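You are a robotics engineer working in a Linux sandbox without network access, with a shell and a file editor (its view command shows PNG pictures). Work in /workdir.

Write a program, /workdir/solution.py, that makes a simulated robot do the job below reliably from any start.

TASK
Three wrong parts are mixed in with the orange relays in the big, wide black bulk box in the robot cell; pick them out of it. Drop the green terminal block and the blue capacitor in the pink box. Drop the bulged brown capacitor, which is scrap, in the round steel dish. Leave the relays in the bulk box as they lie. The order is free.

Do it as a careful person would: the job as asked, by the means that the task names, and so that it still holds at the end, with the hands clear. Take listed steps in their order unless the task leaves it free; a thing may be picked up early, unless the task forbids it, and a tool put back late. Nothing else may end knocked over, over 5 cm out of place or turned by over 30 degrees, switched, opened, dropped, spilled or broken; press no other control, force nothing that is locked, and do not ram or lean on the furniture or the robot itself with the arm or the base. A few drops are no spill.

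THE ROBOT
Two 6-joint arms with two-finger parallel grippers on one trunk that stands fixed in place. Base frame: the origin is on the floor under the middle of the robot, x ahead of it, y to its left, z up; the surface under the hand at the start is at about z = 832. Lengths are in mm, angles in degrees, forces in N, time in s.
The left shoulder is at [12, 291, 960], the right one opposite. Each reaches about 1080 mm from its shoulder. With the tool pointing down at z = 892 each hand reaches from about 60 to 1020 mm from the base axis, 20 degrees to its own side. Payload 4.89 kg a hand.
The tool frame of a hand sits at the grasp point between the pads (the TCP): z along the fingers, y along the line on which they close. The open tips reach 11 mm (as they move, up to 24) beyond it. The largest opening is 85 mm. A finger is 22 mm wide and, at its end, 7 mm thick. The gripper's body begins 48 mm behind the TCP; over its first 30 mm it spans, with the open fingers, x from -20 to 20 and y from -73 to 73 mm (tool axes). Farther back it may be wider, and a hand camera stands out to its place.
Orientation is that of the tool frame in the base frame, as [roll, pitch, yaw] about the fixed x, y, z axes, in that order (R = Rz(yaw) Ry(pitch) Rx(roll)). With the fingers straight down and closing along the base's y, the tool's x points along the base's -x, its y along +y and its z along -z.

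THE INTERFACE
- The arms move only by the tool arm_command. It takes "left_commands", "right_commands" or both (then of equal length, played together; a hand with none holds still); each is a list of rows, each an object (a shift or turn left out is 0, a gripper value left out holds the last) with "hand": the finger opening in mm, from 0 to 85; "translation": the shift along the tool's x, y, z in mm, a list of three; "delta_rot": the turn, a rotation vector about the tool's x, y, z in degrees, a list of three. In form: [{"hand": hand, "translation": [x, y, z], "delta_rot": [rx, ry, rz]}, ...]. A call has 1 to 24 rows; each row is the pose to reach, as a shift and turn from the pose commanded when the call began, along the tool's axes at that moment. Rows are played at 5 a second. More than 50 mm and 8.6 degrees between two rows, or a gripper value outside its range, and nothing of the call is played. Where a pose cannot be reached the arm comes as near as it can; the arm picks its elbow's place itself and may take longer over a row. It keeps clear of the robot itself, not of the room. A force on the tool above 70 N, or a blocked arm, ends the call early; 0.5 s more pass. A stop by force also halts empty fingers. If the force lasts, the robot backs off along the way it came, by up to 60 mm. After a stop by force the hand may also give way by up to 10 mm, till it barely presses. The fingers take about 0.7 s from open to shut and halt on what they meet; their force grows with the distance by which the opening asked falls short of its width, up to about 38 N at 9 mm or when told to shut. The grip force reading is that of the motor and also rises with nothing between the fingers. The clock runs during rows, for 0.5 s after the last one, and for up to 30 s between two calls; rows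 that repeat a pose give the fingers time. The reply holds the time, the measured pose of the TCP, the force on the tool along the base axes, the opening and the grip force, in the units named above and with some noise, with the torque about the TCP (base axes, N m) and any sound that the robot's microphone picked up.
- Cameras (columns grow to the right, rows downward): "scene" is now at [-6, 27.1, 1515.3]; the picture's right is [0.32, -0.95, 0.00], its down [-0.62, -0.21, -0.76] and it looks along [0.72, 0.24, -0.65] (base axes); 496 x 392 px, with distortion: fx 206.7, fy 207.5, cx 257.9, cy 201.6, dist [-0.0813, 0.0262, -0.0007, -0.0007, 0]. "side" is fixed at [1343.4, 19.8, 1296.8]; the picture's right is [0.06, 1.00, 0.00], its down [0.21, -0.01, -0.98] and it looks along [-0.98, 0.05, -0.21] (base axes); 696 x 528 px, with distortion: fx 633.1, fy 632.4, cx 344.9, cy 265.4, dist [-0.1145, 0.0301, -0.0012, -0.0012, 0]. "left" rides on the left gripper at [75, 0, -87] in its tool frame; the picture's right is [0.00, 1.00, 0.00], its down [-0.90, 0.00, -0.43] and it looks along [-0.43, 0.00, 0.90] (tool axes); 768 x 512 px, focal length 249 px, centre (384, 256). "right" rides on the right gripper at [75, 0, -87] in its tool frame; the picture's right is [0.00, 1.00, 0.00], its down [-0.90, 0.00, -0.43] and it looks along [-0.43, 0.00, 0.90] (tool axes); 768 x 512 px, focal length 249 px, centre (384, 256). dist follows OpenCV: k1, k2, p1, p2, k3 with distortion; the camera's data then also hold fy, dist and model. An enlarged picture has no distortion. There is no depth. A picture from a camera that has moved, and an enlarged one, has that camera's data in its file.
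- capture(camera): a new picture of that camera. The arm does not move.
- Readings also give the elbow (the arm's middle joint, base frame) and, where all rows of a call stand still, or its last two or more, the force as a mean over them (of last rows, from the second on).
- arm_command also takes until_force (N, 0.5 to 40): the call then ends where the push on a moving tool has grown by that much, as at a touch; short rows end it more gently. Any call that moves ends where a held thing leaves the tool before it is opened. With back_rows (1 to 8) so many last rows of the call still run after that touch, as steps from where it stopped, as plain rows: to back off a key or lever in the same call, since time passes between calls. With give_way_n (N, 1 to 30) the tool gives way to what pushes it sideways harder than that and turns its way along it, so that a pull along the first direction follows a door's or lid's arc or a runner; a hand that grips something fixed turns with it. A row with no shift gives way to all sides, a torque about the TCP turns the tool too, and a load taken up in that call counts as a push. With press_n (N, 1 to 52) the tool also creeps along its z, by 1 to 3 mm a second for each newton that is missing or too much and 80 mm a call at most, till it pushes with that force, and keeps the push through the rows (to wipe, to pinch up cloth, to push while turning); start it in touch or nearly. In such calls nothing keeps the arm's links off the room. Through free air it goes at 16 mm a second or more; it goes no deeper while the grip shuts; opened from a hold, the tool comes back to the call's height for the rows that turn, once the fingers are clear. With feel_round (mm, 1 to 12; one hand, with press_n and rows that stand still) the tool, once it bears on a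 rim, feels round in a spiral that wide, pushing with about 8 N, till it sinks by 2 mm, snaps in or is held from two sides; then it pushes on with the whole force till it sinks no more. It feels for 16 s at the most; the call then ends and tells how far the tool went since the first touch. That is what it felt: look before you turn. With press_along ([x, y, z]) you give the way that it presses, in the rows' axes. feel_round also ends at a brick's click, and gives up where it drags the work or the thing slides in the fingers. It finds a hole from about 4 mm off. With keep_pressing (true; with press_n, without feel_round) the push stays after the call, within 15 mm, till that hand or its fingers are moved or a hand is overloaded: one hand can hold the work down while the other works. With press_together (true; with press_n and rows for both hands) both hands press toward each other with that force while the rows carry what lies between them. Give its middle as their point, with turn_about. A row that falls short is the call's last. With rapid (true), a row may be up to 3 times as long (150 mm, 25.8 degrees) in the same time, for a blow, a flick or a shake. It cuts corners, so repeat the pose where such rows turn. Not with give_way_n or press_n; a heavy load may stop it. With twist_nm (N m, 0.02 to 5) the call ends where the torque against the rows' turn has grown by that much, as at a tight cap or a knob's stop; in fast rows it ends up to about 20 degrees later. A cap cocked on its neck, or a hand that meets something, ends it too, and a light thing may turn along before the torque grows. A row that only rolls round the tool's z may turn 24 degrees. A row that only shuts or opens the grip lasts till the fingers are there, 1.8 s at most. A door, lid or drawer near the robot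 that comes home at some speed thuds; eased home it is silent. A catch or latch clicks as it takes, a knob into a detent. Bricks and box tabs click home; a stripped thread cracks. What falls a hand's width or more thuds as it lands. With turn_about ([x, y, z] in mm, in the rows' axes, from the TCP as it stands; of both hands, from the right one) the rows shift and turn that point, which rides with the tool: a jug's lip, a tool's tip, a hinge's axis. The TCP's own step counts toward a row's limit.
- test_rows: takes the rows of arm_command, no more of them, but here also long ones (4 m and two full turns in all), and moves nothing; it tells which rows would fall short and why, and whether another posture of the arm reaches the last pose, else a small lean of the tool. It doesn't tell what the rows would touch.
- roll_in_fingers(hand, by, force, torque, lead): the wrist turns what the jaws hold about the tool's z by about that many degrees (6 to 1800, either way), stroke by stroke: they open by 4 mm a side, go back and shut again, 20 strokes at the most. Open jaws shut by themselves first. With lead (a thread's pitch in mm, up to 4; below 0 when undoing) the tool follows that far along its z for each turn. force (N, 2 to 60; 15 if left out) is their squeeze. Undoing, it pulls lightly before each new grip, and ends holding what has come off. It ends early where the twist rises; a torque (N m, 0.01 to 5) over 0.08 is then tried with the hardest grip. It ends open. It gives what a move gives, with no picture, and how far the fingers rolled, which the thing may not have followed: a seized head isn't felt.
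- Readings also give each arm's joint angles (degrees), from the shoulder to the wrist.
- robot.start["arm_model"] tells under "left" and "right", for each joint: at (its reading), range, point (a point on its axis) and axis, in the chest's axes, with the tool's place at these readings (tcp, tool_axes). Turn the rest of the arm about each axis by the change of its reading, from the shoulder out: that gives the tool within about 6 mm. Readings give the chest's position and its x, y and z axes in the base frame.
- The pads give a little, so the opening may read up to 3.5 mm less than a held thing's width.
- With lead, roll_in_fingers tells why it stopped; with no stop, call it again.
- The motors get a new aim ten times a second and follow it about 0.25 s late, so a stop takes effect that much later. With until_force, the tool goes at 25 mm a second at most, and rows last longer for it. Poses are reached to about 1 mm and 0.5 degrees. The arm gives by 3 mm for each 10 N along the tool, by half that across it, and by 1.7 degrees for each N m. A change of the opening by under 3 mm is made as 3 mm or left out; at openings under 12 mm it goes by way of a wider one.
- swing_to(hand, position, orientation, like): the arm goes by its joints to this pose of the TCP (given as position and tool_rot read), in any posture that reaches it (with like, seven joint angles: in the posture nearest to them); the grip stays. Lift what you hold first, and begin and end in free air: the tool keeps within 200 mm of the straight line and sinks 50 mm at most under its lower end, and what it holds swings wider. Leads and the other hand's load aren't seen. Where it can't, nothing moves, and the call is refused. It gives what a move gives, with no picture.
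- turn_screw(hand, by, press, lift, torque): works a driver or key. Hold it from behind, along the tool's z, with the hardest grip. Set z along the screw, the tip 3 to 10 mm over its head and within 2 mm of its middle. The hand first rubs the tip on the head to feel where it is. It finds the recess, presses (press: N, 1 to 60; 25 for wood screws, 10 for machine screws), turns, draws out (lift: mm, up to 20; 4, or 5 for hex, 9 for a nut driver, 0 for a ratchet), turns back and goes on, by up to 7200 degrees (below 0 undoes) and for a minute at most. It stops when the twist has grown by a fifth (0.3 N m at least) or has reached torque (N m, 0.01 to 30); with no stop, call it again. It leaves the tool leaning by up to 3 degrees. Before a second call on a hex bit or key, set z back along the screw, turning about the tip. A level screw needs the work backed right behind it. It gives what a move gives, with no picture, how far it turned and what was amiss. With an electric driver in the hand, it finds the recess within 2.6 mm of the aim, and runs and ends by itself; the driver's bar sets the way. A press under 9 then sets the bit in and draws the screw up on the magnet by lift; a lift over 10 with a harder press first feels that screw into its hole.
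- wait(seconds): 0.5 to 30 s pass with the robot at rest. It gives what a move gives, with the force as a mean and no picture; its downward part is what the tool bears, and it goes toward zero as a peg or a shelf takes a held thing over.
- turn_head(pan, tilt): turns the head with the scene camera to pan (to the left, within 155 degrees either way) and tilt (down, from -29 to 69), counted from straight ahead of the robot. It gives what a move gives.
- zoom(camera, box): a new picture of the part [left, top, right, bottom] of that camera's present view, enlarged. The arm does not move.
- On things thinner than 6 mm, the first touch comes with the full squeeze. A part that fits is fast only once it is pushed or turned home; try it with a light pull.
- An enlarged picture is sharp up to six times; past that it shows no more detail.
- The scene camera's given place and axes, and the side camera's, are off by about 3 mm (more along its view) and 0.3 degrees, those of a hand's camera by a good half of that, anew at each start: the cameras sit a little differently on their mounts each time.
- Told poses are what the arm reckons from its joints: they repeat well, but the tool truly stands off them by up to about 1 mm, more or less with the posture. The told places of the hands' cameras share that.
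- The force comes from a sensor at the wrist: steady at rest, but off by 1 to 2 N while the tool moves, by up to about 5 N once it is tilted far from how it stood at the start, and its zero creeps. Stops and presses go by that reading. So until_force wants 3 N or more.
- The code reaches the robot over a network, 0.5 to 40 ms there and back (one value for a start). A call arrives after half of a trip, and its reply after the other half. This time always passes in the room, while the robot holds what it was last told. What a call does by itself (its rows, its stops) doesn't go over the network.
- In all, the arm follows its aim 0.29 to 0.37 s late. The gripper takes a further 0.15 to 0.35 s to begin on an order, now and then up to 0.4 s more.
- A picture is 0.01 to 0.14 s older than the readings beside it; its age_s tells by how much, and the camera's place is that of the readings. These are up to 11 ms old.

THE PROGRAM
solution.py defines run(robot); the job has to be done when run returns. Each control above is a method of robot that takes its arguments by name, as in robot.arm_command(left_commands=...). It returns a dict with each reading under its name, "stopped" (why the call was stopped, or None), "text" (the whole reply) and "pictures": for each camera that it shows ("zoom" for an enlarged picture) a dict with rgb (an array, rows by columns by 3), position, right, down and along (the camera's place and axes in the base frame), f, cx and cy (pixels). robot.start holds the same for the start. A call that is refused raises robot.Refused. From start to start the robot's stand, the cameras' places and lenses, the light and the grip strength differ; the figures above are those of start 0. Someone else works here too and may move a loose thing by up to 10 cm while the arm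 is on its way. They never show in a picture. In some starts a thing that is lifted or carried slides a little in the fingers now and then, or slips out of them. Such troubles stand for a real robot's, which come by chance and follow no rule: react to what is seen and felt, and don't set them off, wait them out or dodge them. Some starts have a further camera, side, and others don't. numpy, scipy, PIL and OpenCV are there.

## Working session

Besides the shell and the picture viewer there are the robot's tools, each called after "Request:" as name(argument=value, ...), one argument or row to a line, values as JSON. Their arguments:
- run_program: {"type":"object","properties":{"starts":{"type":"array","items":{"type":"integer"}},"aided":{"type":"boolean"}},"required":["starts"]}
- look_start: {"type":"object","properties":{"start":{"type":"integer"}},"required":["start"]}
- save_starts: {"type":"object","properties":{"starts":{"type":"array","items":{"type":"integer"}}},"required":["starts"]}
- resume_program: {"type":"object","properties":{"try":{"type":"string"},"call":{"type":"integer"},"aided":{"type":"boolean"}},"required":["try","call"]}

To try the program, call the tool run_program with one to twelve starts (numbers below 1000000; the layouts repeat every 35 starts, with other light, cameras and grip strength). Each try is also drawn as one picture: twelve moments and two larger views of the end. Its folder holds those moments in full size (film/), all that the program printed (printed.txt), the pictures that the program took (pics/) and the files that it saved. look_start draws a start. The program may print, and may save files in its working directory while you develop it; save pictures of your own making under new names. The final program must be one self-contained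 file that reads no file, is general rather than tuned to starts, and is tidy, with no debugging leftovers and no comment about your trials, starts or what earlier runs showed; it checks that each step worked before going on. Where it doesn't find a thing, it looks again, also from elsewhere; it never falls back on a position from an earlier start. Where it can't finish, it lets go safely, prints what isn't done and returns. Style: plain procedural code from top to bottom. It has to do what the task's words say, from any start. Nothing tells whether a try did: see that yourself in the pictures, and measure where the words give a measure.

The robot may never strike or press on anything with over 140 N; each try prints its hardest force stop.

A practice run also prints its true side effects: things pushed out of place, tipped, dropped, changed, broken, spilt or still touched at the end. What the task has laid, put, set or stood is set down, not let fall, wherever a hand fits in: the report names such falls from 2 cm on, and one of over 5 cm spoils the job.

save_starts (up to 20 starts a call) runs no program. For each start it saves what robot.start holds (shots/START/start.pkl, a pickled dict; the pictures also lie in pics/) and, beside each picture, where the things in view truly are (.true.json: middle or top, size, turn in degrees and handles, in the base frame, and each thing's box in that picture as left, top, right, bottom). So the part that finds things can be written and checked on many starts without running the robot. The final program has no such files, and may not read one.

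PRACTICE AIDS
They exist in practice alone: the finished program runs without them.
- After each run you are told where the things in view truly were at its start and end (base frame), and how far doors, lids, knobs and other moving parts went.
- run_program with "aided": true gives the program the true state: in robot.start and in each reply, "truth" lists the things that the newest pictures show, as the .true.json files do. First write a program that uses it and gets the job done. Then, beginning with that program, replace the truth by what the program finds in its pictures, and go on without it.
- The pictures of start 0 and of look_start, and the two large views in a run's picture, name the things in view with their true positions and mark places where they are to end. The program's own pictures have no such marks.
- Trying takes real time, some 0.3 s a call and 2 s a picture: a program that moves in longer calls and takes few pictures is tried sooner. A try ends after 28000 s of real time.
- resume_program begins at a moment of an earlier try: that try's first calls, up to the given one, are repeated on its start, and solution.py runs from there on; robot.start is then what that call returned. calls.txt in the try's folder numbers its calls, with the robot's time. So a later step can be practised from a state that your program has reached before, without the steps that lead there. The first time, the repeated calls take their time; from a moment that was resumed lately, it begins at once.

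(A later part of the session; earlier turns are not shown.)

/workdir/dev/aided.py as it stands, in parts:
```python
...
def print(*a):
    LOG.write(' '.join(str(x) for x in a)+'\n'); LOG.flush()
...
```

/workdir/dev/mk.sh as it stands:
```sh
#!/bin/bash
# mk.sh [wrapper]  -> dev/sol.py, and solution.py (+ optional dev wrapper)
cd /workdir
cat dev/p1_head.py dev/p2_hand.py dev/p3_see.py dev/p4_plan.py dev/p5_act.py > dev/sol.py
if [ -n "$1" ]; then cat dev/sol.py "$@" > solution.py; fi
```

```bash
cd /workdir && sed -n 640,960p dev/sol.py
```

```text
def rows_between(reading, side, positions, axes):
    """Rows of arm_command that lead a hand from its measured pose through these poses."""
    start = measured_axes(reading, side)
    shifts = (positions - reading[side + "_position"]) @ start
    turns = Rotation.from_matrix(start.T @ axes).as_rotvec(degrees=True)
    return [{"translation": shift.tolist(), "delta_rot": turned.tolist()} for shift, turned in zip(shifts, turns)]


def move(cell, pose, opening=None, until_force=None):
    """Move the left hand straight to a pose. False if that force, or a lost part, ended the move early."""
    guard = {"until_force": until_force} if until_force else {}
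    for _ in range(4):
        start = present_pose(cell)
        way = pose - start
        count = int(max(np.linalg.norm(way[:3]) / 25, (abs(way[3]) + np.linalg.norm(way[4:])) / 7)) + 1
        poses = start + np.outer(np.arange(1, count + 1)[:24] / count, way)
        if abs(way[3]) > 10 and BULK in cell["vessels"]:
            # A turning hand swings its camera round; it does so farther from the feeder.
            poses[:count - 1, 1] += np.clip(-feeder_room(cell, poses), 0, 40)[:count - 1]
        rows = rows_between(cell["now"], "left", poses[:, :3], tool_axes(poses))
        if opening is not None:
            rows = [dict(row, hand=float(opening)) for row in rows]
        cell["now"] = cell["robot"].arm_command(left_commands=rows, **guard)
        stopped = cell["now"]["stopped"]
        if stopped and not guard and "held" not in stopped:
            raise RuntimeError(stopped)
        if stopped or count <= 24:
            return not stopped
    raise RuntimeError("the arm does not get to where it is sent")


def travel(cell, pose):
    """Move to a pose, also if a held part is lost on the way."""
    if not move(cell, pose):
        move(cell, pose)


def set_fingers(cell, opening):
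    """Open or shut the left hand where it stands."""
    cell["now"] = cell["robot"].arm_command(left_commands=[{"hand": float(opening)}] * 3)


def holding(cell):
    return cell["now"]["left_gripper_width"] > 8 and cell["now"]["left_gripper_force"] > 10


def withdraw(cell):
    """Draw the hand back along its fingers to travel height."""
    if present_pose(cell)[2] < travel_height(cell) - 3:
        travel(cell, backed_off(present_pose(cell), travel_height(cell)))


def park_right_arm(cell):
    """Lift the right hand and draw it back, out of the left arm's way."""
    for goal in ([*cell["now"]["right_position"][:2], RIGHT_HAND_PARKED[2]], RIGHT_HAND_PARKED):
        positions = np.linspace(cell["now"]["right_position"], goal, 11)[1:]
        axes = np.tile(measured_axes(cell["now"], "right"), (10, 1, 1))
        cell["now"] = cell["robot"].arm_command(right_commands=rows_between(cell["now"], "right", positions, axes))
        if cell["now"]["stopped"]:
            raise RuntimeError(cell["now"]["stopped"])


def look(cell, enlarged=False):
    """A new view from the left hand's camera."""
    if enlarged:
        picture = cell["robot"].zoom(camera="left", box=AHEAD_OF_FINGERS)["pictures"]["zoom"]
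    else:
        picture = cell["robot"].capture(camera="left")["pictures"]["left"]
    if "white" not in cell:
        cell["white"] = white_point(picture["rgb"])
    return prepare(picture, cell["white"], present_pose(cell), cell["now"]["left_gripper_width"])


def look_at(cell, spot, offset=(0, 0), rise=0):
    """Open the empty hand and view a spot from above, with the camera about that far aside."""
    move(cell, viewing_pose(cell, spot, spot[:2] + offset, rise), WIDE_OPEN)
    return look(cell, enlarged=True)


def survey(cell, wanted):
    """View the cell from one pair of lookouts after another till the wanted vessels are found."""
    wanted = set(wanted)
    for pair in LOOKOUTS:
        views = []
        for pose in np.array(pair, float):
            travel(cell, pose)
            views.append(look(cell))
        found = vessels_in(*views, np.mean(pair, 0)[:2] + [70, 30])
        cell["vessels"].update({name: found[name] for name in wanted & set(found)})
        wanted -= set(found)
        if not wanted:
            return True
    return False


def follow_vessel(cell, name, view):
    """Bring a vessel's place up to date from a view, or failing that by a new survey."""
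    vessel = seen_again(cell["vessels"][name], view)
    if vessel:
        cell["vessels"][name] = vessel
    return bool(vessel) or survey(cell, [name])


# ---------------------------------------------------------------- the job

def likely_spots(cell, name):
    """Search from high up, the bulk box first and then all round, and yield where the part seems to lie."""
    level = floor_level(cell["vessels"][BULK]) + SHAPES[name][0][3] / 2
    box = cell["vessels"][BULK]["centre"][:2]
    between = np.mean([vessel["centre"][:2] for vessel in cell["vessels"].values()], 0)
    all_round = between + list(product((-200, 0, 120), (-120, 160)))
    for count, place in enumerate([box, between, box + [-60, 0], box + [60, 0], *all_round]):
        view = look_at(cell, np.append(place, level), (-60, 0), rise=110)
        if count == 0 and not follow_vessel(cell, BULK, view):
            return
        spots = [part["centre"] for part in glimpses(view, name, level)]
        yield from [spot for spot in spots if np.linalg.norm(spot[:2] - place) < 220][:2]
        if name in cell["let go at"]:
            yield np.append(cell["let go at"].pop(name), level)


def locate(cell, name):
    """Find a part in two close views, one of them from right above. Returns it and that view, or None."""
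    for spot in likely_spots(cell, name):
        for _ in range(3):
            box = cell["vessels"][BULK]
            aside = box["centre"][:2] - spot[:2]
            if not contains(box, spot) or np.linalg.norm(aside) < 60:
                aside = -outward(cell, spot)
            side = look_at(cell, spot, 90 * aside / np.linalg.norm(aside))
            top = look_at(cell, spot)
            parts = sightings(name, top, side, spot[2])
            if not parts:
                break
            if np.linalg.norm(parts[0]["centre"] - spot) < 20:
                return on_floor(cell, parts[0], top), top
            spot = parts[0]["centre"]
    return None


def on_floor(cell, part, view):
    """A part that lies about on the bulk box's floor, set exactly on it."""
    box = cell["vessels"][BULK]
    level = floor_level(box) + part["shape"][3] / 2
    if contains(box, part["centre"]) and part["centre"][2] < level + 10:
        return dict(part, centre=at_level(view, part["centre"], level))
    return part


def feel_down(cell, part, pose, opening):
    """Come down to a pose at the part till the fingertips touch. False if the part is gone or the way barred."""
    hover = backed_off(pose, travel_height(cell))
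    move(cell, hover, opening)
    if abs(present_pose(cell) - hover).max() > 3:
        return False
    if not move(cell, backed_off(pose, pose[2] + 32), until_force=TOUCH) or not still_there(cell, look(cell), part):
        return False
    move(cell, backed_off(pose, pose[2] - 9), until_force=TOUCH)
    return present_pose(cell)[2] < pose[2] + 8.5


def slide(cell, part, pose, way):
    """Draw a part along the floor under the shut fingertips."""
    if feel_down(cell, part, pose, 0):
        pressed = present_pose(cell) - [0, 0, 1.5, 0, 0, 0]
        move(cell, pressed)
        move(cell, pressed + [*way, 0, 0, 0], until_force=2 * TOUCH)
    withdraw(cell)


def pick(cell, part, pose, opening, width):
    """Grip a part just above the floor and, if it has the right width, lift it. True if it is held."""
    if feel_down(cell, part, pose, opening):
        low = present_pose(cell)
        move(cell, backed_off(low, low[2] + 0.4 + finger_length(width) - finger_length(opening)))
        cell["taken at"] = present_pose(cell), opening
        set_fingers(cell, 0)
        if not holding(cell) or abs(cell["now"]["left_gripper_width"] - width) > 4.5:
            set_fingers(cell, opening)
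    withdraw(cell)
    return holding(cell)


def deliver(cell, name):
    """Carry the held part to its vessel, make sure that it is below, and let go low inside it."""
    for _ in range(5):
        aimed = release_pose(cell, name)
        if aimed is None or not move(cell, backed_off(aimed, travel_height(cell))):
            break
        if not holding(cell) or not follow_vessel(cell, JOB[name], look(cell)):
            break
        pose = release_pose(cell, name)
        if pose is None or np.linalg.norm(pose[:3] - aimed[:3]) > 12:
            continue
        if not move(cell, backed_off(pose, travel_height(cell))):
            break
        move(cell, pose, until_force=TOUCH)
        if present_pose(cell)[2] < pose[2] + 15:
            set_fingers(cell, cell["now"]["left_gripper_width"] + 9)
            break
        withdraw(cell)
    cell["let go at"][name] = present_pose(cell)[:2]
    withdraw(cell)


def put_back(cell):
    """If the hand still holds something, lay it down where it was taken."""
    if holding(cell):
        pose, opening = cell["taken at"]
        withdraw(cell)
        move(cell, backed_off(pose, travel_height(cell)))
        move(cell, backed_off(pose, pose[2] + 2), until_force=TOUCH)
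        set_fingers(cell, opening)
    withdraw(cell)


def is_sorted(cell, name):
    """Look straight down into a part's vessel: does the part lie in it?"""
    view = look_at(cell, cell["vessels"][JOB[name]]["centre"])
    vessel = seen_again(cell["vessels"][JOB[name]], view)
    if not vessel:
        return False
    cell["vessels"][JOB[name]] = vessel
    level = floor_level(vessel) + SHAPES[name][0][3] / 2
    return any(contains(vessel, part["centre"]) for part in glimpses(view, name, level))


def sort_part(cell, name):
    """Bring one part to its vessel, starting over after any mishap. True once it is seen there."""
    for _ in range(10):
        found = locate(cell, name)
        if not found:
            return False
        part, view = found
        if contains(cell["vessels"][JOB[name]], part["centre"]):
            return True
        gaps = neighbour_gaps(view, part)
        grasp = plan_grasp(cell, part, gaps)
        plan = grasp or plan_slide(cell, part, gaps)
        if not plan:
            return False
        cell["tried"].append((part["centre"], plan[0][3]))
        if not grasp:
            slide(cell, part, *plan)
        elif pick(cell, part, *grasp):
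            deliver(cell, name)
            put_back(cell)
            if is_sorted(cell, name):
                return True
    return False


def run(robot):
    cell = {"robot": robot, "now": robot.start, "arm": measure_arm(robot.start),
            "vessels": {}, "tried": [], "let go at": {}}
    to_do = list(JOB)
    try:
        park_right_arm(cell)
        if not survey(cell, VESSELS):
            print("Not found:", ", ".join(name for name in VESSELS if name not in cell["vessels"]))
        # A part that gives trouble gets a second round after the others.
        for name in 2 * list(JOB):
            if name in to_do and {BULK, JOB[name]} <= set(cell["vessels"]) and sort_part(cell, name):
                to_do.remove(name)
    except (RuntimeError, robot.Refused) as trouble:
        print("Stopped:", trouble)
        if cell["vessels"]:
            with suppress(RuntimeError, robot.Refused):
                put_back(cell)
    for name in to_do:
        print(f"Not done: the {name} is not seen in the {JOB[name]}.")
    if not to_do:
        print("All three parts are sorted.")
```

```bash
cd /workdir && cat dev/w_log.py dev/w_drop.py dev/brief.sh
```

```text
# ================= development wrapper
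import pickle, time, traceback
np.set_printoptions(precision=1, suppress=True, linewidth=220)
_LOG = open('log.txt', 'w'); _SH = []; _T = {}; _C = {}
_NM = {PINK: 'pink antistatic box'}
def _log(*a):
    _LOG.write(' '.join(str(x) for x in a) + '\n'); _LOG.flush()
def _fmt(x):
    if isinstance(x, dict):
        if 'centre' in x and 'name' in x:
            t = _T.get(_NM.get(x['name'], x['name']))
            return '<%s %s %s yaw %.0f fit %.2f seen %.2f%s>' % (x['name'][:5], x['shape'], x['centre'], x['yaw'], x.get('fit', 0), x.get('seen', 0), ' err %s' % (x['centre'] - t['centre']) if t else '')
        if 'rgb' in x or 'robot' in x: return '.'
        return '{' + ', '.join(_fmt(v) for v in x.values()) + '}'
    if isinstance(x, (list, tuple)): return '[' + ', '.join(_fmt(v) for v in x[:3]) + ']'
    return str(x)
class _Spy:
    def __init__(s, r): s.r = r; s.start = r.start; s.Refused = r.Refused; s.n = 0
    def __getattr__(s, k):
        f = getattr(s.r, k)
        def g(**kw):
            r = f(**kw); s.n += 1
            for t in r.get('truth') or []:
                if 'relay' in t['name']: continue
                o = _T.get(t['name'])
                if o and np.linalg.norm(np.subtract(o['centre'], t['centre'])) > 3 and k in ('capture', 'zoom'): _log('      truth', t['name'], t['centre'], t['yaw'], t['tilt'])
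                _T[t['name']] = t
            if k == 'arm_command':
                _log('    #%d t%.0f' % (s.n, r['time_s']), len(kw.get('left_commands', [])), 'rows', 'feel' if 'until_force' in kw else '', present_pose({'now': r}), 'w', r['left_gripper_width'], r['left_gripper_force'], 'F', r['left_force'], (r['stopped'] or '')[:90],
                     [l for l in r['text'].split('\n') if not l.startswith(('time_s', 'left_', 'right_', 'chest', 'head', 'left joints', 'right joints', 'stops so', 'stopped'))] or '')
            return r
        return g
def _trace(name):
    f = globals()[name]
    def g(*a, **k):
        t = time.time(); r = f(*a, **k)
        _log('  ', name, [x[:5] for x in a if isinstance(x, str)] or '', '->', _fmt(r), '(%.1fs)' % (time.time() - t)); return r
    globals()[name] = g
for _n in 'vessels_in seen_again sightings viewing_pose still_there plan_grasp plan_slide slide locate pick release_pose is_sorted sort_part glimpses'.split():
    if _n in globals(): _trace(_n)
_look = look
def look(cell, enlarged=False):
    v = _look(cell, enlarged); _C['cell'] = cell
    _SH.append(dict(tag=traceback.extract_stack()[-2].name + '<' + traceback.extract_stack()[-3].name, pic={k: v[k] for k in ('rgb', 'position', 'right', 'down', 'along', 'f', 'cx', 'cy')},
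                    pose=present_pose(cell), w=cell['now']['left_gripper_width'], truth=list(_T.values()), white=cell['white']))
    _log('    look', len(_SH) - 1, _SH[-1]['tag'])
    return v
_run = run
def run(robot):
    try:
        _run(_Spy(robot))
    finally:
        pickle.dump(_SH, open('views.pkl', 'wb'))

# fault injection: each part is lost once on its way to the vessel
_deliver, _move, _INJ = deliver, move, {'done': set(), 'arm': None}
def move(cell, pose, opening=None, until_force=None):
    if _INJ['arm'] is not None:
        f, _INJ['arm'] = _INJ['arm'], None
        p = present_pose(cell); _move(cell, p + f * (pose - p))
        set_fingers(cell, cell['now']['left_gripper_width'] + 6); set_fingers(cell, 8)
        _log('   INJ drop at', present_pose(cell)); return False
    return _move(cell, pose, opening, until_force)
def deliver(cell, name):
    if 'rng' not in _INJ: _INJ['rng'] = np.random.default_rng(int(cell['robot'].start['pictures']['left']['rgb'].sum()))
    if name not in _INJ['done']:
        _INJ['done'].add(name); _INJ['arm'] = _INJ['rng'].uniform(0.1, 0.85)
    return _deliver(cell, name)
#!/bin/bash
for d in "$@"; do echo "== $d"; grep -E "^   (vessels_in|locate|plan_|still_there  -> False|pick  -> False|is_sorted.*False|sightings.*\[\]|seen_again.*None)|held|blocked|truth|INJ|sort_part" $d/log.txt | grep -v "truth white\|truth narrow" | sed -e "s/('[a-z]*', [0-9, ]*) //g" -e 's/  */ /g' | cut -c1-${W:-200}; done
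```

```bash
cd /workdir && dev/mk.sh dev/w_log.py && wc -l solution.py
```

```text
967 solution.py
```

Request:
run_program(
  starts=[44,45,46,47,48,49,50,51,52,53,54,55],
  aided=true,
)

```text
start 44: the program ran to its end; ended at 128 s after 69 calls; force stops 0; side effects: none; picture: runs/017_start44/film.png
truly, at the start (base frame, mm): green terminal block middle [680.0, -70.0, 946.0], turned 90.0 degrees; pink antistatic box middle [758.0, 228.0, 988.0], turned 90.0 degrees; blue capacitor middle [634.0, -110.0, 949.0], turned 90.0 degrees; bulged brown capacitor middle [689.0, -135.0, 949.0], turned 90.0 degrees; steel dish middle [620.0, 100.0, 969.0], turned 90.0 degrees; orange relay middle [596.0, -42.0, 947.0], turned 4.0 degrees; orange relay middle [600.0, -204.0, 947.0], turned 171.0 degrees
truly, at the end (base frame, mm): green terminal block middle [777.0, 228.0, 971.0], turned -179.0 degrees; pink antistatic box middle [758.0, 228.0, 988.0], turned 90.0 degrees; blue capacitor middle [737.0, 227.0, 978.0], turned 88.0 degrees; bulged brown capacitor middle [620.0, 101.0, 957.0], turned 90.0 degrees; steel dish middle [620.0, 100.0, 969.0], turned 90.0 degrees; orange relay middle [739.0, -39.0, 947.0], turned -152.0 degrees; orange relay middle [596.0, -42.0, 947.0], turned 4.0 degrees; narrow white tray middle [870.0, 150.0, 953.0], turned 90.0 degrees; orange relay middle [794.0, -52.0, 947.0], turned 148.0 degrees; orange relay middle [743.0, -80.0, 947.0], turned -89.0 degrees; black bulk box middle [700.0, -125.0, 978.0], turned 90.0 degrees; orange relay middle [790.0, -101.0, 947.0], turned 177.0 degrees; orange relay middle [785.0, -147.0, 947.0], turned -112.0 degrees; orange relay middle [754.0, -171.0, 947.0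], turned -98.0 degrees; orange relay middle [724.0, -182.0, 947.0], turned 96.0 degrees; orange relay middle [805.0, -179.0, 947.0], turned 64.0 degrees
All three parts are sorted.

start 45: the program ran to its end; ended at 197 s after 98 calls; force stops 0; side effects: none; picture: runs/017_start45/film.png
truly, at the start (base frame, mm): green terminal block middle [730.0, -170.0, 946.0], turned 90.0 degrees; pink antistatic box middle [808.0, 128.0, 988.0], turned 90.0 degrees; blue capacitor middle [684.0, -210.0, 949.0], turned 90.0 degrees; bulged brown capacitor middle [739.0, -235.0, 949.0], turned 90.0 degrees; steel dish middle [670.0, 0.0, 969.0], turned 90.0 degrees; orange relay middle [645.0, -143.0, 947.0], turned 4.0 degrees
truly, at the end (base frame, mm): green terminal block middle [831.0, 128.0, 971.0], turned 0.0 degrees; pink antistatic box middle [808.0, 128.0, 988.0], turned 90.0 degrees; blue capacitor middle [798.0, 128.0, 977.0], turned -88.0 degrees; bulged brown capacitor middle [676.0, 0.0, 957.0], turned -90.0 degrees; steel dish middle [670.0, 0.0, 969.0], turned 90.0 degrees; orange relay middle [789.0, -140.0, 947.0], turned -152.0 degrees; orange relay middle [646.0, -143.0, 947.0], turned 4.0 degrees; narrow white tray middle [920.0, 50.0, 953.0], turned 90.0 degrees; orange relay middle [844.0, -153.0, 947.0], turned 148.0 degrees; orange relay middle [793.0, -180.0, 947.0], turned -89.0 degrees; black bulk box middle [750.0, -225.0, 978.0], turned 90.0 degrees; orange relay middle [840.0, -201.0, 947.0], turned 177.0 degrees; orange relay middle [835.0, -247.0, 947.0], turned -112.0 degrees; orange relay middle [804.0, -271.0, 947.0], turned -98.0 degrees; orange relay middle [774.0, -282.0, 947.0], turned 96.0 degrees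; orange relay middle [855.0, -279.0, 947.0], turned 64.0 degrees
All three parts are sorted.

start 46: the program ran to its end; ended at 134 s after 69 calls; force stops 0; side effects: none; picture: runs/017_start46/film.png
truly, at the start (base frame, mm): green terminal block middle [680.0, -120.0, 946.0], turned 90.0 degrees; pink antistatic box middle [758.0, 178.0, 988.0], turned 90.0 degrees; blue capacitor middle [634.0, -160.0, 949.0], turned 90.0 degrees; bulged brown capacitor middle [689.0, -185.0, 949.0], turned 90.0 degrees; steel dish middle [620.0, 50.0, 969.0], turned 90.0 degrees
truly, at the end (base frame, mm): green terminal block middle [776.0, 176.0, 972.0], turned 2.0 degrees; pink antistatic box middle [758.0, 178.0, 988.0], turned 90.0 degrees; blue capacitor middle [735.0, 175.0, 978.0], turned 88.0 degrees; bulged brown capacitor middle [610.0, 49.0, 957.0], turned 92.0 degrees; steel dish middle [620.0, 50.0, 969.0], turned 90.0 degrees; orange relay middle [739.0, -90.0, 947.0], turned -152.0 degrees; orange relay middle [596.0, -93.0, 947.0], turned 4.0 degrees; narrow white tray middle [870.0, 100.0, 953.0], turned 90.0 degrees; orange relay middle [794.0, -103.0, 947.0], turned 148.0 degrees; orange relay middle [743.0, -130.0, 947.0], turned -89.0 degrees; black bulk box middle [700.0, -175.0, 978.0], turned 90.0 degrees; orange relay middle [790.0, -151.0, 947.0], turned 177.0 degrees; orange relay middle [785.0, -197.0, 947.0], turned -112.0 degrees; orange relay middle [754.0, -221.0, 947.0], turned -98.0 degrees; orange relay middle [724.0, -232.0, 947.0], turned 96.0 degrees; orange relay middle [805.0, -229.0, 947.0], turned 64.0 degrees
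All three parts are sorted.

start 47: the program ran to its end; ended at 152 s after 73 calls; force stops 0; side effects: none; picture: runs/017_start47/film.png
truly, at the start (base frame, mm): green terminal block middle [730.0, -170.0, 946.0], turned 90.0 degrees; pink antistatic box middle [808.0, 128.0, 988.0], turned 90.0 degrees; blue capacitor middle [684.0, -210.0, 949.0], turned 90.0 degrees; bulged brown capacitor middle [739.0, -235.0, 949.0], turned 90.0 degrees; steel dish middle [670.0, 0.0, 969.0], turned 90.0 degrees; orange relay middle [650.0, -305.0, 947.0], turned 171.0 degrees; orange relay middle [711.0, -309.0, 947.0], turned -113.0 degrees; orange relay middle [645.0, -143.0, 947.0], turned 4.0 degrees; orange relay middle [748.0, -302.0, 947.0], turned -75.0 degrees; black bulk box middle [750.0, -225.0, 978.0], turned 90.0 degrees; orange relay middle [773.0, -282.0, 947.0], turned 96.0 degrees
truly, at the end (base frame, mm): green terminal block middle [827.0, 129.0, 971.0], turned 1.0 degrees; pink antistatic box middle [808.0, 128.0, 988.0], turned 90.0 degrees; blue capacitor middle [798.0, 128.0, 977.0], turned -90.0 degrees; bulged brown capacitor middle [677.0, 0.0, 957.0], turned -90.0 degrees; steel dish middle [670.0, 0.0, 969.0], turned 90.0 degrees; orange relay middle [789.0, -140.0, 947.0], turned -152.0 degrees; orange relay middle [646.0, -143.0, 947.0], turned 4.0 degrees; narrow white tray middle [920.0, 50.0, 953.0], turned 90.0 degrees; orange relay middle [844.0, -153.0, 947.0], turned 148.0 degrees; orange relay middle [793.0, -180.0, 947.0], turned -89.0 degrees; black bulk box middle [750.0, -225.0, 978.0], turned 90.0 degrees; orange relay middle [840.0, -201.0, 947.0], turned 177.0 degrees; orange relay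 middle [835.0, -247.0, 947.0], turned -112.0 degrees; orange relay middle [804.0, -271.0, 947.0], turned -98.0 degrees; orange relay middle [774.0, -282.0, 947.0], turned 96.0 degrees; orange relay middle [855.0, -279.0, 947.0], turned 64.0 degrees
All three parts are sorted.

start 48: the program ran to its end; ended at 133 s after 69 calls; force stops 0; side effects: none; picture: runs/017_start48/film.png
truly, at the start (base frame, mm): green terminal block middle [680.0, -120.0, 946.0], turned 90.0 degrees; pink antistatic box middle [758.0, 178.0, 988.0], turned 90.0 degrees; blue capacitor middle [634.0, -160.0, 949.0], turned 90.0 degrees; bulged brown capacitor middle [689.0, -185.0, 949.0], turned 90.0 degrees; steel dish middle [620.0, 50.0, 969.0], turned 90.0 degrees; orange relay middle [600.0, -254.0, 947.0], turned 171.0 degrees; orange relay middle [596.0, -92.0, 947.0], turned 4.0 degrees; orange relay middle [661.0, -258.0, 947.0], turned -113.0 degrees; black bulk box middle [700.0, -175.0, 978.0], turned 90.0 degrees; orange relay middle [698.0, -252.0, 947.0], turned -75.0 degrees
truly, at the end (base frame, mm): green terminal block middle [774.0, 175.0, 972.0], turned 180.0 degrees; pink antistatic box middle [758.0, 178.0, 988.0], turned 90.0 degrees; blue capacitor middle [739.0, 177.0, 978.0], turned 88.0 degrees; bulged brown capacitor middle [606.0, 49.0, 957.0], turned 90.0 degrees; steel dish middle [620.0, 50.0, 969.0], turned 90.0 degrees; orange relay middle [739.0, -89.0, 947.0], turned -152.0 degrees; orange relay middle [596.0, -92.0, 947.0], turned 4.0 degrees; narrow white tray middle [870.0, 100.0, 953.0], turned 90.0 degrees; orange relay middle [794.0, -102.0, 947.0], turned 148.0 degrees; orange relay middle [743.0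, -130.0, 947.0], turned -89.0 degrees; black bulk box middle [700.0, -175.0, 978.0], turned 90.0 degrees; orange relay middle [790.0, -151.0, 947.0], turned 177.0 degrees; orange relay middle [785.0, -197.0, 947.0], turned -112.0 degrees; orange relay middle [754.0, -221.0, 947.0], turned -98.0 degrees; orange relay middle [724.0, -232.0, 947.0], turned 96.0 degrees; orange relay middle [805.0, -229.0, 947.0], turned 64.0 degrees
All three parts are sorted.

start 49: the program ran to its end; ended at 153 s after 73 calls; force stops 0; side effects: none; picture: runs/017_start49/film.png
truly, at the start (base frame, mm): green terminal block middle [730.0, -170.0, 946.0], turned 90.0 degrees; pink antistatic box middle [808.0, 128.0, 988.0], turned 90.0 degrees; blue capacitor middle [684.0, -210.0, 949.0], turned 90.0 degrees; bulged brown capacitor middle [739.0, -235.0, 949.0], turned 90.0 degrees; steel dish middle [670.0, 0.0, 969.0], turned 90.0 degrees; orange relay middle [646.0, -142.0, 947.0], turned 4.0 degrees; orange relay middle [711.0, -308.0, 947.0], turned -113.0 degrees; black bulk box middle [750.0, -225.0, 978.0], turned 90.0 degrees
truly, at the end (base frame, mm): green terminal block middle [834.0, 127.0, 971.0], turned 7.0 degrees; pink antistatic box middle [808.0, 128.0, 988.0], turned 90.0 degrees; blue capacitor middle [799.0, 126.0, 977.0], turned -89.0 degrees; bulged brown capacitor middle [681.0, -1.0, 957.0], turned -92.0 degrees; steel dish middle [670.0, 0.0, 969.0], turned 90.0 degrees; orange relay middle [789.0, -139.0, 947.0], turned -152.0 degrees; orange relay middle [646.0, -142.0, 947.0], turned 4.0 degrees; orange relay middle [844.0, -152.0, 947.0], turned 148.0 degrees; narrow white tray middle [920.0, 50.0, 953.0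], turned 90.0 degrees; orange relay middle [793.0, -180.0, 947.0], turned -89.0 degrees; black bulk box middle [750.0, -225.0, 978.0], turned 90.0 degrees; orange relay middle [840.0, -201.0, 947.0], turned 177.0 degrees; orange relay middle [835.0, -247.0, 947.0], turned -112.0 degrees; orange relay middle [804.0, -271.0, 947.0], turned -98.0 degrees; orange relay middle [774.0, -282.0, 947.0], turned 96.0 degrees; orange relay middle [855.0, -279.0, 947.0], turned 64.0 degrees
All three parts are sorted.

start 50: the program ran to its end; ended at 138 s after 69 calls; force stops 0; side effects: none; picture: runs/017_start50/film.png
truly, at the start (base frame, mm): green terminal block middle [680.0, -120.0, 946.0], turned 90.0 degrees; pink antistatic box middle [758.0, 178.0, 988.0], turned 90.0 degrees; blue capacitor middle [634.0, -160.0, 949.0], turned 90.0 degrees; bulged brown capacitor middle [689.0, -185.0, 949.0], turned 90.0 degrees; steel dish middle [620.0, 50.0, 969.0], turned 90.0 degrees; orange relay middle [600.0, -255.0, 947.0], turned 171.0 degrees; orange relay middle [595.0, -93.0, 947.0], turned 4.0 degrees; orange relay middle [661.0, -259.0, 947.0], turned -113.0 degrees; black bulk box middle [700.0, -175.0, 978.0], turned 90.0 degrees; orange relay middle [698.0, -252.0, 947.0], turned -75.0 degrees; orange relay middle [723.0, -232.0, 947.0], turned 96.0 degrees; orange relay middle [743.0, -130.0, 947.0], turned -89.0 degrees; orange relay middle [739.0, -90.0, 947.0], turned -152.0 degrees; orange relay middle [754.0, -221.0, 947.0], turned -98.0 degrees; orange relay middle [751.0, -259.0, 947.0], turned -11.0 degrees; orange relay middle [785.0, -197.0, 947.0], turned -112.0 degrees
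truly, at the end (base frame, mm): green terminal block middle [773.0, 176.0, 972.0], turned -180.0 degrees; pink antistatic box middle [758.0, 178.0, 988.0], turned 90.0 degrees; blue capacitor middle [739.0, 177.0, 978.0], turned 88.0 degrees; bulged brown capacitor middle [611.0, 48.0, 957.0], turned 89.0 degrees; steel dish middle [620.0, 50.0, 969.0], turned 90.0 degrees; orange relay middle [739.0, -90.0, 947.0], turned -152.0 degrees; orange relay middle [595.0, -93.0, 947.0], turned 4.0 degrees; orange relay middle [794.0, -103.0, 947.0], turned 148.0 degrees; narrow white tray middle [870.0, 100.0, 953.0], turned 90.0 degrees; orange relay middle [743.0, -130.0, 947.0], turned -89.0 degrees; black bulk box middle [700.0, -175.0, 978.0], turned 90.0 degrees; orange relay middle [790.0, -151.0, 947.0], turned 177.0 degrees; orange relay middle [785.0, -197.0, 947.0], turned -112.0 degrees; orange relay middle [754.0, -221.0, 947.0], turned -98.0 degrees; orange relay middle [724.0, -232.0, 947.0], turned 96.0 degrees; orange relay middle [805.0, -229.0, 947.0], turned 64.0 degrees
All three parts are sorted.

start 51: the program ran to its end; ended at 132 s after 69 calls; force stops 0; side effects: none; picture: runs/017_start51/film.png
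truly, at the start (base frame, mm): green terminal block middle [680.0, -120.0, 946.0], turned 90.0 degrees; pink antistatic box middle [758.0, 178.0, 988.0], turned 90.0 degrees; blue capacitor middle [634.0, -160.0, 949.0], turned 90.0 degrees; bulged brown capacitor middle [689.0, -185.0, 949.0], turned 90.0 degrees; steel dish middle [620.0, 50.0, 969.0], turned 90.0 degrees; orange relay middle [600.0, -254.0, 947.0], turned 171.0 degrees; orange relay middle [596.0, -92.0, 947.0], turned 4.0 degrees; orange relay middle [661.0, -258.0, 947.0], turned -113.0 degrees; black bulk box middle [700.0, -175.0, 978.0], turned 90.0 degrees; orange relay middle [698.0, -252.0, 947.0], turned -75.0 degrees
truly, at the end (base frame, mm): green terminal block middle [776.0, 175.0, 971.0], turned -180.0 degrees; pink antistatic box middle [758.0, 178.0, 988.0], turned 90.0 degrees; blue capacitor middle [741.0, 172.0, 977.0], turned 84.0 degrees; bulged brown capacitor middle [615.0, 48.0, 957.0], turned 88.0 degrees; steel dish middle [620.0, 50.0, 969.0], turned 90.0 degrees; orange relay middle [739.0, -89.0, 947.0], turned -152.0 degrees; orange relay middle [596.0, -92.0, 947.0], turned 4.0 degrees; orange relay middle [794.0, -102.0, 947.0], turned 148.0 degrees; narrow white tray middle [870.0, 100.0, 953.0], turned 90.0 degrees; orange relay middle [743.0, -130.0, 947.0], turned -89.0 degrees; black bulk box middle [700.0, -175.0, 978.0], turned 90.0 degrees; orange relay middle [790.0, -151.0, 947.0], turned 177.0 degrees; orange relay middle [785.0, -197.0, 947.0], turned -112.0 degrees; orange relay middle [754.0, -221.0, 947.0], turned -98.0 degrees; orange relay middle [724.0, -232.0, 947.0], turned 96.0 degrees; orange relay middle [805.0, -229.0, 947.0], turned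 64.0 degrees
All three parts are sorted.

start 52: the program ran to its end; ended at 148 s after 79 calls; force stops 0; side effects: none; picture: runs/017_start52/film.png
truly, at the start (base frame, mm): green terminal block middle [680.0, -120.0, 946.0], turned 90.0 degrees; pink antistatic box middle [758.0, 178.0, 988.0], turned 90.0 degrees; blue capacitor middle [634.0, -160.0, 949.0], turned 90.0 degrees; bulged brown capacitor middle [689.0, -185.0, 949.0], turned 90.0 degrees; steel dish middle [620.0, 50.0, 969.0], turned 90.0 degrees
truly, at the end (base frame, mm): green terminal block middle [770.0, 177.0, 972.0], turned -180.0 degrees; pink antistatic box middle [758.0, 178.0, 988.0], turned 90.0 degrees; blue capacitor middle [734.0, 176.0, 978.0], turned 87.0 degrees; bulged brown capacitor middle [602.0, 46.0, 957.0], turned 108.0 degrees; steel dish middle [620.0, 50.0, 969.0], turned 90.0 degrees; orange relay middle [739.0, -90.0, 947.0], turned -152.0 degrees; orange relay middle [595.0, -93.0, 947.0], turned 4.0 degrees; orange relay middle [794.0, -103.0, 947.0], turned 148.0 degrees; narrow white tray middle [870.0, 100.0, 953.0], turned 90.0 degrees; orange relay middle [743.0, -130.0, 947.0], turned -89.0 degrees; black bulk box middle [700.0, -175.0, 978.0], turned 90.0 degrees; orange relay middle [790.0, -151.0, 947.0], turned 177.0 degrees; orange relay middle [785.0, -197.0, 947.0], turned -112.0 degrees; orange relay middle [754.0, -221.0, 947.0], turned -98.0 degrees; orange relay middle [724.0, -232.0, 947.0], turned 96.0 degrees; orange relay middle [805.0, -229.0, 947.0], turned 64.0 degrees
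All three parts are sorted.

start 53: the program ran to its end; ended at 131 s after 69 calls; force stops 0; side effects: none; picture: runs/017_start53/film.png
truly, at the start (base frame, mm): green terminal block middle [680.0, -120.0, 946.0], turned 90.0 degrees; pink antistatic box middle [758.0, 178.0, 988.0], turned 90.0 degrees; blue capacitor middle [634.0, -160.0, 949.0], turned 90.0 degrees; bulged brown capacitor middle [689.0, -185.0, 949.0], turned 90.0 degrees; steel dish middle [620.0, 50.0, 969.0], turned 90.0 degrees
truly, at the end (base frame, mm): green terminal block middle [774.0, 177.0, 972.0], turned 0.0 degrees; pink antistatic box middle [758.0, 178.0, 988.0], turned 90.0 degrees; blue capacitor middle [740.0, 178.0, 978.0], turned 88.0 degrees; bulged brown capacitor middle [612.0, 48.0, 957.0], turned 91.0 degrees; steel dish middle [620.0, 50.0, 969.0], turned 90.0 degrees; orange relay middle [739.0, -90.0, 947.0], turned -152.0 degrees; orange relay middle [595.0, -93.0, 947.0], turned 4.0 degrees; narrow white tray middle [870.0, 100.0, 953.0], turned 90.0 degrees; orange relay middle [794.0, -103.0, 947.0], turned 148.0 degrees; orange relay middle [743.0, -130.0, 947.0], turned -89.0 degrees; black bulk box middle [700.0, -175.0, 978.0], turned 90.0 degrees; orange relay middle [790.0, -151.0, 947.0], turned 177.0 degrees; orange relay middle [785.0, -197.0, 947.0], turned -112.0 degrees; orange relay middle [754.0, -221.0, 947.0], turned -98.0 degrees; orange relay middle [723.0, -232.0, 947.0], turned 96.0 degrees; orange relay middle [805.0, -229.0, 947.0], turned 64.0 degrees
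All three parts are sorted.

start 54: the program ran to its end; ended at 134 s after 69 calls; force stops 0; side effects: none; picture: runs/017_start54/film.png
truly, at the start (base frame, mm): green terminal block middle [680.0, -120.0, 946.0], turned 90.0 degrees; pink antistatic box middle [758.0, 178.0, 988.0], turned 90.0 degrees; blue capacitor middle [634.0, -160.0, 949.0], turned 90.0 degrees; bulged brown capacitor middle [689.0, -185.0, 949.0], turned 90.0 degrees; steel dish middle [620.0, 50.0, 969.0], turned 90.0 degrees; orange relay middle [600.0, -255.0, 947.0], turned 171.0 degrees; orange relay middle [595.0, -93.0, 947.0], turned 4.0 degrees; orange relay middle [661.0, -259.0, 947.0], turned -113.0 degrees; black bulk box middle [700.0, -175.0, 978.0], turned 90.0 degrees; orange relay middle [698.0, -252.0, 947.0], turned -75.0 degrees
truly, at the end (base frame, mm): green terminal block middle [771.0, 175.0, 972.0], turned -179.0 degrees; pink antistatic box middle [758.0, 178.0, 988.0], turned 90.0 degrees; blue capacitor middle [735.0, 175.0, 978.0], turned 88.0 degrees; bulged brown capacitor middle [604.0, 48.0, 957.0], turned 89.0 degrees; steel dish middle [620.0, 50.0, 969.0], turned 90.0 degrees; orange relay middle [739.0, -90.0, 947.0], turned -152.0 degrees; orange relay middle [595.0, -93.0, 947.0], turned 4.0 degrees; orange relay middle [794.0, -103.0, 947.0], turned 148.0 degrees; narrow white tray middle [870.0, 100.0, 953.0], turned 90.0 degrees; orange relay middle [743.0, -130.0, 947.0], turned -89.0 degrees; black bulk box middle [700.0, -175.0, 978.0], turned 90.0 degrees; orange relay middle [790.0, -151.0, 947.0], turned 177.0 degrees; orange relay middle [785.0, -197.0, 947.0], turned -112.0 degrees; orange relay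 middle [754.0, -221.0, 947.0], turned -98.0 degrees; orange relay middle [723.0, -232.0, 947.0], turned 96.0 degrees; orange relay middle [805.0, -229.0, 947.0], turned 64.0 degrees
All three parts are sorted.

start 55: the program ran to its end; ended at 135 s after 69 calls; force stops 0; side effects: none; picture: runs/017_start55/film.png
truly, at the start (base frame, mm): green terminal block middle [680.0, -120.0, 946.0], turned 90.0 degrees; pink antistatic box middle [758.0, 178.0, 988.0], turned 90.0 degrees; blue capacitor middle [634.0, -160.0, 949.0], turned 90.0 degrees; bulged brown capacitor middle [689.0, -185.0, 949.0], turned 90.0 degrees; steel dish middle [620.0, 50.0, 969.0], turned 90.0 degrees; orange relay middle [595.0, -93.0, 947.0], turned 4.0 degrees; orange relay middle [600.0, -255.0, 947.0], turned 171.0 degrees
truly, at the end (base frame, mm): green terminal block middle [777.0, 177.0, 971.0], turned 179.0 degrees; pink antistatic box middle [758.0, 178.0, 988.0], turned 90.0 degrees; blue capacitor middle [738.0, 177.0, 978.0], turned 88.0 degrees; bulged brown capacitor middle [602.0, 45.0, 957.0], turned 85.0 degrees; steel dish middle [620.0, 50.0, 969.0], turned 90.0 degrees; orange relay middle [739.0, -90.0, 947.0], turned -152.0 degrees; orange relay middle [595.0, -93.0, 947.0], turned 4.0 degrees; narrow white tray middle [870.0, 100.0, 953.0], turned 90.0 degrees; orange relay middle [794.0, -103.0, 947.0], turned 148.0 degrees; orange relay middle [743.0, -130.0, 947.0], turned -89.0 degrees; black bulk box middle [700.0, -175.0, 978.0], turned 90.0 degrees; orange relay middle [790.0, -151.0, 947.0], turned 177.0 degrees; orange relay middle [785.0, -197.0, 947.0], turned -112.0 degrees; orange relay middle [754.0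, -221.0, 947.0], turned -98.0 degrees; orange relay middle [723.0, -232.0, 947.0], turned 96.0 degrees; orange relay middle [805.0, -229.0, 947.0], turned 64.0 degrees
All three parts are sorted.
```

```bash
cd /workdir && W=190 dev/brief.sh runs/017_start45 runs/017_start52; for d in runs/017_*; do echo $d $(grep -c "still_there  -> False" $d/log.txt) $(grep -c "plan_slide" $d/log.txt) $(grep "locate" $d/log.txt | sed -e 's/.*fit \([0-9.]*\) seen \([0-9.]*\) err \(\[[^]]*\]\).*/\1\3/' | tr -s ' ' | tr '\n' ' '); done; for d in runs/017_*; do grep vessels_in $d/log.txt | grep -o "fit [0-9.]*" | tr '\n' ' '; grep seen_again $d/log.txt | sed -e 's/.*<\([a-z]*\).* fit \([0-9.]*\) seen.*/\1 \2/' | tr '\n' ' '; echo; done
```

```text
== runs/017_start45
 vessels_in -> {<black [ 744.3 -224.1 982.7] yaw 0 fit 0.78 seen 0.96 err [-5.7 0.9 4.7]>, <steel [668.5 -1.5 969.2] yaw 0 fit 0.86 seen 0.00 err [-1.5 -1.5 0.2]>, <pink [805.9 126.6 985.2] 
 locate ['green'] -> [<green [ 729.7 -168.7 950.7] yaw -90 fit 0.90 seen 1.00 err [-0.3 1.3 4.7]>, .] (41.5s)
 plan_grasp -> [[ 730. -170. 968.5 102. 2.5 -11.7], 38.0, 19] (0.2s)
 still_there -> False (0.0s)
 pick -> False (21.1s)
 locate ['green'] -> [<green [ 687.4 -147.8 950.7] yaw -90 fit 0.92 seen 1.00 err [0.4 1.2 4.7]>, .] (19.4s)
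 plan_grasp -> None (1.0s)
 plan_slide -> [[ 696. -153.8 982.1 -60. 7. 0. ], [ -4.3 -24.6 0. ]] (0.4s)
 locate ['green'] -> [<green [ 683. -170.3 950.7] yaw -94 fit 0.90 seen 1.00 err [1. 1.7 4.7]>, .] (26.6s)
 plan_grasp -> [[ 682.9 -171.5 969.1 86.5 -0.7 -12. ], 32.0, 19] (0.3s)
 look 14 deliver<sort_part
 sort_part ['green'] -> True (230.5s)
 locate ['blue '] -> [<blue [ 684.4 -208.8 953.2] yaw 0 fit 0.91 seen 1.00 err [0.4 1.2 4.2]>, .] (25.6s)
 plan_grasp -> [[ 686.1 -208.8 969.1 -180. 12. 0. ], 32.0, 18] (0.2s)
 look 20 deliver<sort_part
 sort_part ['blue '] -> True (106.0s)
 locate ['bulge'] -> [<bulge [ 740.2 -234. 953.2] yaw -1 fit 0.92 seen 1.00 err [1.2 1. 4.2]>, .] (20.4s)
 plan_grasp -> [[ 738.3 -233.9 969.8 -181. 24. -0.4], 32.0, 18] (0.1s)
 look 26 deliver<sort_part
 sort_part ['bulge'] -> True (96.0s)
== runs/017_start52
 vessels_in -> {<black [ 692. -174.5 984. ] yaw 0 fit 0.85 seen 1.00 err [-8. 0.5 6. ]>, <steel [614.5 49.5 972.5] yaw 0 fit 0.89 seen 0.00 err [-5.5 -0.5 3.5]>, <pink [751.1 177.8 988.9] ya
 locate ['green'] -> [<green [ 679.2 -123.6 952. ] yaw -88 fit 0.92 seen 1.00 err [-0.8 -3.6 6. ]>, .] (32.6s)
 plan_grasp -> [[ 679.2 -123.6 968.7 -88. 0. 0. ], 32.0, 19] (0.2s)
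 still_there -> False (0.0s)
 pick -> False (20.1s)
 locate ['green'] -> [<green [ 683.6 -148.2 952. ] yaw -88 fit 0.92 seen 1.00 err [2.6 1.8 6. ]>, .] (25.1s)
 plan_grasp -> [[ 683.6 -146.3 969.7 -88. 0.2 -6. ], 32.0, 19] (0.2s)
 look 10 deliver<sort_part
 sort_part ['green'] -> True (148.3s)
 locate ['blue '] -> [<blue [ 636.9 -162.4 954.5] yaw 0 fit 0.91 seen 1.00 err [ 2.9 -2.4 5.5]>, .] (24.1s)
 plan_grasp -> [[ 636.9 -162.4 968.7 0. 0. 0. ], 32.0, 18] (0.2s)
 look 16 deliver<sort_part
 sort_part ['blue '] -> True (94.0s)
 locate ['bulge'] -> [<bulge [ 690.7 -188. 954.5] yaw 0 fit 0.93 seen 1.00 err [ 1.7 -3. 5.5]>, .] (27.0s)
 plan_grasp -> [[ 692.4 -188. 970.4 0. 12. 0. ], 32.0, 18] (0.2s)
 look 22 deliver<sort_part
 sort_part ['bulge'] -> True (85.0s)
runs/017_start44 0 0 look 3 look_at<locate look 4 look_at<locate 0.91[ 2. -0.3 -2.3] look 9 look_at<locate look 10 look_at<locate 0.91[ 2.4 0.9 -2.8] look 15 look_at<locate look 16 look_at<locate 0.89[ 2.7 0.1 -2.8]
runs/017_start45 1 1 look 3 look_at<locate look 4 look_at<locate 0.90[-0.3 1.3 4.7] look 7 look_at<locate look 8 look_at<locate 0.92[0.4 1.2 4.7] look 11 look_at<locate look 12 look_at<locate 0.90[1. 1.7 4.7] look 17 look_at<locate look 18 look_at<locate 0.91[0.4 1.2 4.2] look 23 look_at<locate look 24 look_at<locate 0.92[1.2 1. 4.2]
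runs/017_start46 0 0 look 3 look_at<locate look 4 look_at<locate 0.92[ 2.5 -0.6 -0.5] look 9 look_at<locate look 10 look_at<locate 0.92[ 3.1 0.5 -1. ] look 15 look_at<locate look 16 look_at<locate 0.89[ 3. 0.5 -1. ]
runs/017_start47 0 0 look 3 look_at<locate look 4 look_at<locate 0.92[ 2. -1.3 -0.6] look 9 look_at<locate look 10 look_at<locate 0.93[ 2. -0.8 -1.1] look 15 look_at<locate look 16 look_at<locate 0.93[ 1.6 -2. -1.1]
runs/017_start48 0 0 look 3 look_at<locate look 4 look_at<locate 0.93[ 1.2 -1.9 0.1] look 9 look_at<locate look 10 look_at<locate 0.85[ 1.4 -0.2 -0.4] look 15 look_at<locate look 16 look_at<locate 0.90[ 2.2 -1.3 -0.4]
runs/017_start49 0 0 look 3 look_at<locate look 4 look_at<locate 0.90[1.2 0.3 6.6] look 9 look_at<locate look 10 look_at<locate 0.91[ 2.8 -0.6 6.1] look 15 look_at<locate look 16 look_at<locate 0.92[ 0.8 -0.7 6.1]
runs/017_start50 0 0 look 3 look_at<locate look 4 look_at<locate 0.94[3.3 0. 1. ] look 9 look_at<locate look 10 look_at<locate 0.91[2.5 2.8 0.5] look 15 look_at<locate look 16 look_at<locate 0.87[3.4 1.9 0.5]
runs/017_start51 0 0 look 3 look_at<locate look 4 look_at<locate 0.88[ 2.6 -0.2 3.5] look 9 look_at<locate look 10 look_at<locate 0.90[1.6 1.4 3. ] look 15 look_at<locate look 16 look_at<locate 0.88[2.5 0.8 3. ]
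runs/017_start52 1 0 look 3 look_at<locate look 4 look_at<locate 0.92[-0.8 -3.6 6. ] look 7 look_at<locate look 8 look_at<locate 0.92[2.6 1.8 6. ] look 13 look_at<locate look 14 look_at<locate 0.91[ 2.9 -2.4 5.5] look 19 look_at<locate look 20 look_at<locate 0.93[ 1.7 -3. 5.5]
runs/017_start53 0 0 look 3 look_at<locate look 4 look_at<locate 0.90[1.2 0.6 1.9] look 9 look_at<locate look 10 look_at<locate 0.92[0.3 1.1 1.4] look 15 look_at<locate look 16 look_at<locate 0.88[1.1 1.3 1.4]
runs/017_start54 0 0 look 3 look_at<locate look 4 look_at<locate 0.92[ 1.5 -1.9 0.6] look 9 look_at<locate look 10 look_at<locate 0.89[3.1 0.2 0.1] look 15 look_at<locate look 16 look_at<locate 0.91[ 2.9 -0.8 0.1]
runs/017_start55 0 0 look 3 look_at<locate look 4 look_at<locate 0.91[ 2.5 -0.7 5. ] look 9 look_at<locate look 10 look_at<locate 0.91[ 1.9 -0.1 4.5] look 15 look_at<locate look 16 look_at<locate 0.91[ 2.4 -0.4 4.5]
fit 0.86 fit 0.86 fit 0.96 black 0.55 pink 0.90 pink 0.94 black 0.54 pink 0.82 pink 0.90 black 0.55 steel 0.53 steel 0.88 
fit 0.78 fit 0.86 fit 0.95 black 0.47 black 0.80 black 0.81 pink 0.94 pink 0.96 black 0.81 pink 0.83 pink 0.92 black 0.80 steel 0.56 steel 0.87 
fit 0.86 fit 0.88 fit 0.97 black 0.73 pink 0.93 pink 0.94 black 0.82 pink 0.81 pink 0.89 black 0.80 steel 0.55 steel 0.89 
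fit 0.78 fit 0.87 fit 0.96 black 0.68 pink 0.93 pink 0.94 black 0.67 pink 0.81 pink 0.90 black 0.69 steel 0.51 steel 0.89 
fit 0.82 fit 0.87 fit 0.98 black 0.48 pink 0.91 pink 0.91 black 0.78 pink 0.79 pink 0.88 black 0.82 steel 0.51 steel 0.88 
fit 0.77 fit 0.87 fit 0.94 black 0.48 pink 0.95 pink 0.94 black 0.76 pink 0.83 pink 0.91 black 0.77 steel 0.52 steel 0.85 
fit 0.87 fit 0.87 fit 0.97 black 0.92 pink 0.92 pink 0.95 black 0.91 pink 0.80 pink 0.91 black 0.90 steel 0.55 steel 0.88 
fit 0.82 fit 0.87 fit 0.97 black 0.91 pink 0.93 pink 0.91 black 0.93 pink 0.79 pink 0.88 black 0.92 steel 0.57 steel 0.85 
fit 0.85 fit 0.89 fit 0.97 black 0.51 black 0.53 pink 0.91 pink 0.93 black 0.80 pink 0.79 pink 0.89 black 0.83 steel 0.53 steel 0.89 
fit 0.83 fit 0.87 fit 0.96 black 0.91 pink 0.92 pink 0.95 black 0.90 pink 0.80 pink 0.92 black 0.90 steel 0.57 steel 0.86 
fit 0.86 fit 0.90 fit 0.97 black 0.49 pink 0.89 pink 0.94 black 0.83 pink 0.81 pink 0.91 black 0.83 steel 0.53 steel 0.91 
fit 0.84 fit 0.86 fit 0.97 black 0.92 pink 0.93 pink 0.92 black 0.91 pink 0.80 pink 0.84 black 0.92 steel 0.56 steel 0.89 
```

```bash
cd /workdir && for d in runs/017_*; do echo -n "$d "; grep "seen_again.*<black" $d/log.txt | sed -e 's/.*yaw \([-0-9]*\) fit \([0-9.]*\) seen \([0-9.]*\) err \(\[[^]]*\]\).*/y\1 f\2 s\3 \4;/' | tr -s ' ' | tr '\n' ' '; echo; done; grep -h "#" runs/017_*/log.txt | grep -o "F \[[^]]*\]" | python3 -c "
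import sys,numpy as np
a=np.array([eval(l[2:]) for l in sys.stdin]);print(len(a),np.sort(np.linalg.norm(a,axis=1))[-10:])"; grep -h "#" runs/017_*/log.txt | sed -e 's/.*\] w [0-9.]* [0-9.-]* F \[[^]]*\]//' | sed -e 's/[0-9.]\+/N/g' | sort | uniq -c | sort -rn | head
```

```text
runs/017_start44 y-1 f0.55 s0.88 [ 0.1 1.8 -2.3]; y-1 f0.54 s0.86 [-1.4 1.8 -2.3]; y-1 f0.55 s0.87 [ 0.1 1.8 -2.3]; 
runs/017_start45 y0 f0.47 s0.86 [-1.2 -0.6 4.7]; y0 f0.80 s0.97 [-1.2 0.9 4.7]; y0 f0.81 s0.97 [-1.2 0.9 4.7]; y0 f0.81 s0.97 [-1.2 0.9 4.7]; y0 f0.80 s0.97 [-1.2 0.9 4.7]; 
runs/017_start46 y0 f0.73 s0.97 [ 1. 0.7 -0.5]; y0 f0.82 s1.00 [ 1. -0.9 -0.5]; y-1 f0.80 s1.00 [ 1. 0.6 -0.5]; 
runs/017_start47 y0 f0.68 s0.97 [ 1.1 -4.6 -0.6]; y0 f0.67 s0.97 [ 2.5 -4.5 -0.6]; y0 f0.69 s0.97 [ 2.5 -3. -0.6]; 
runs/017_start48 y0 f0.48 s0.86 [ 1.6 -0.8 0.1]; y0 f0.78 s1.00 [ 1.5 -3.8 0.1]; y0 f0.82 s1.00 [ 1.5 -2.3 0.1]; 
runs/017_start49 y-1 f0.48 s0.86 [-0.7 -1.6 6.6]; y0 f0.76 s0.97 [-0.8 -1.6 6.6]; y0 f0.77 s0.97 [-0.8 -1.6 6.6]; 
runs/017_start50 y0 f0.92 s1.00 [2.4 0.5 1. ]; y0 f0.91 s1.00 [2.4 0.5 1. ]; y0 f0.90 s1.00 [2.4 0.5 1. ]; 
runs/017_start51 y0 f0.91 s1.00 [1.6 2.4 3.5]; y0 f0.93 s1.00 [0.1 0.9 3.5]; y0 f0.92 s1.00 [1.6 0.8 3.5]; 
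runs/017_start52 y0 f0.51 s0.87 [-3.5 -1.1 6. ]; y0 f0.53 s0.73 [-0.3 0.4 6. ]; y0 f0.80 s1.00 [-0.4 -1.1 6. ]; y0 f0.83 s1.00 [-0.4 -2.7 6. ]; 
runs/017_start53 y0 f0.91 s1.00 [-1. 0.1 1.9]; y0 f0.90 s1.00 [-1.1 0.1 1.9]; y0 f0.90 s1.00 [-1.1 0.1 1.9]; 
runs/017_start54 y0 f0.49 s0.87 [ 0.5 -3.2 0.6]; y0 f0.83 s1.00 [ 2. -1.7 0.6]; y0 f0.83 s1.00 [ 2. -1.7 0.6]; 
runs/017_start55 y0 f0.92 s1.00 [0. 0.1 5. ]; y0 f0.91 s1.00 [0. 0.1 5. ]; y0 f0.92 s1.00 [ 0. -1.5 5. ]; 
623 [2.04694895 2.06881609 2.1        2.29346899 2.36008474 2.43515913
 2.60959767 4.42944692 4.86004115 6.85054742]
    587   
     36  stopped in row N (left hand): the force on the tool changed by as much as was asked; the c 
```

```bash
cd /workdir && dev/mk.sh dev/w_log.py dev/w_drop.py && wc -l solution.py
```

```text
982 solution.py
```

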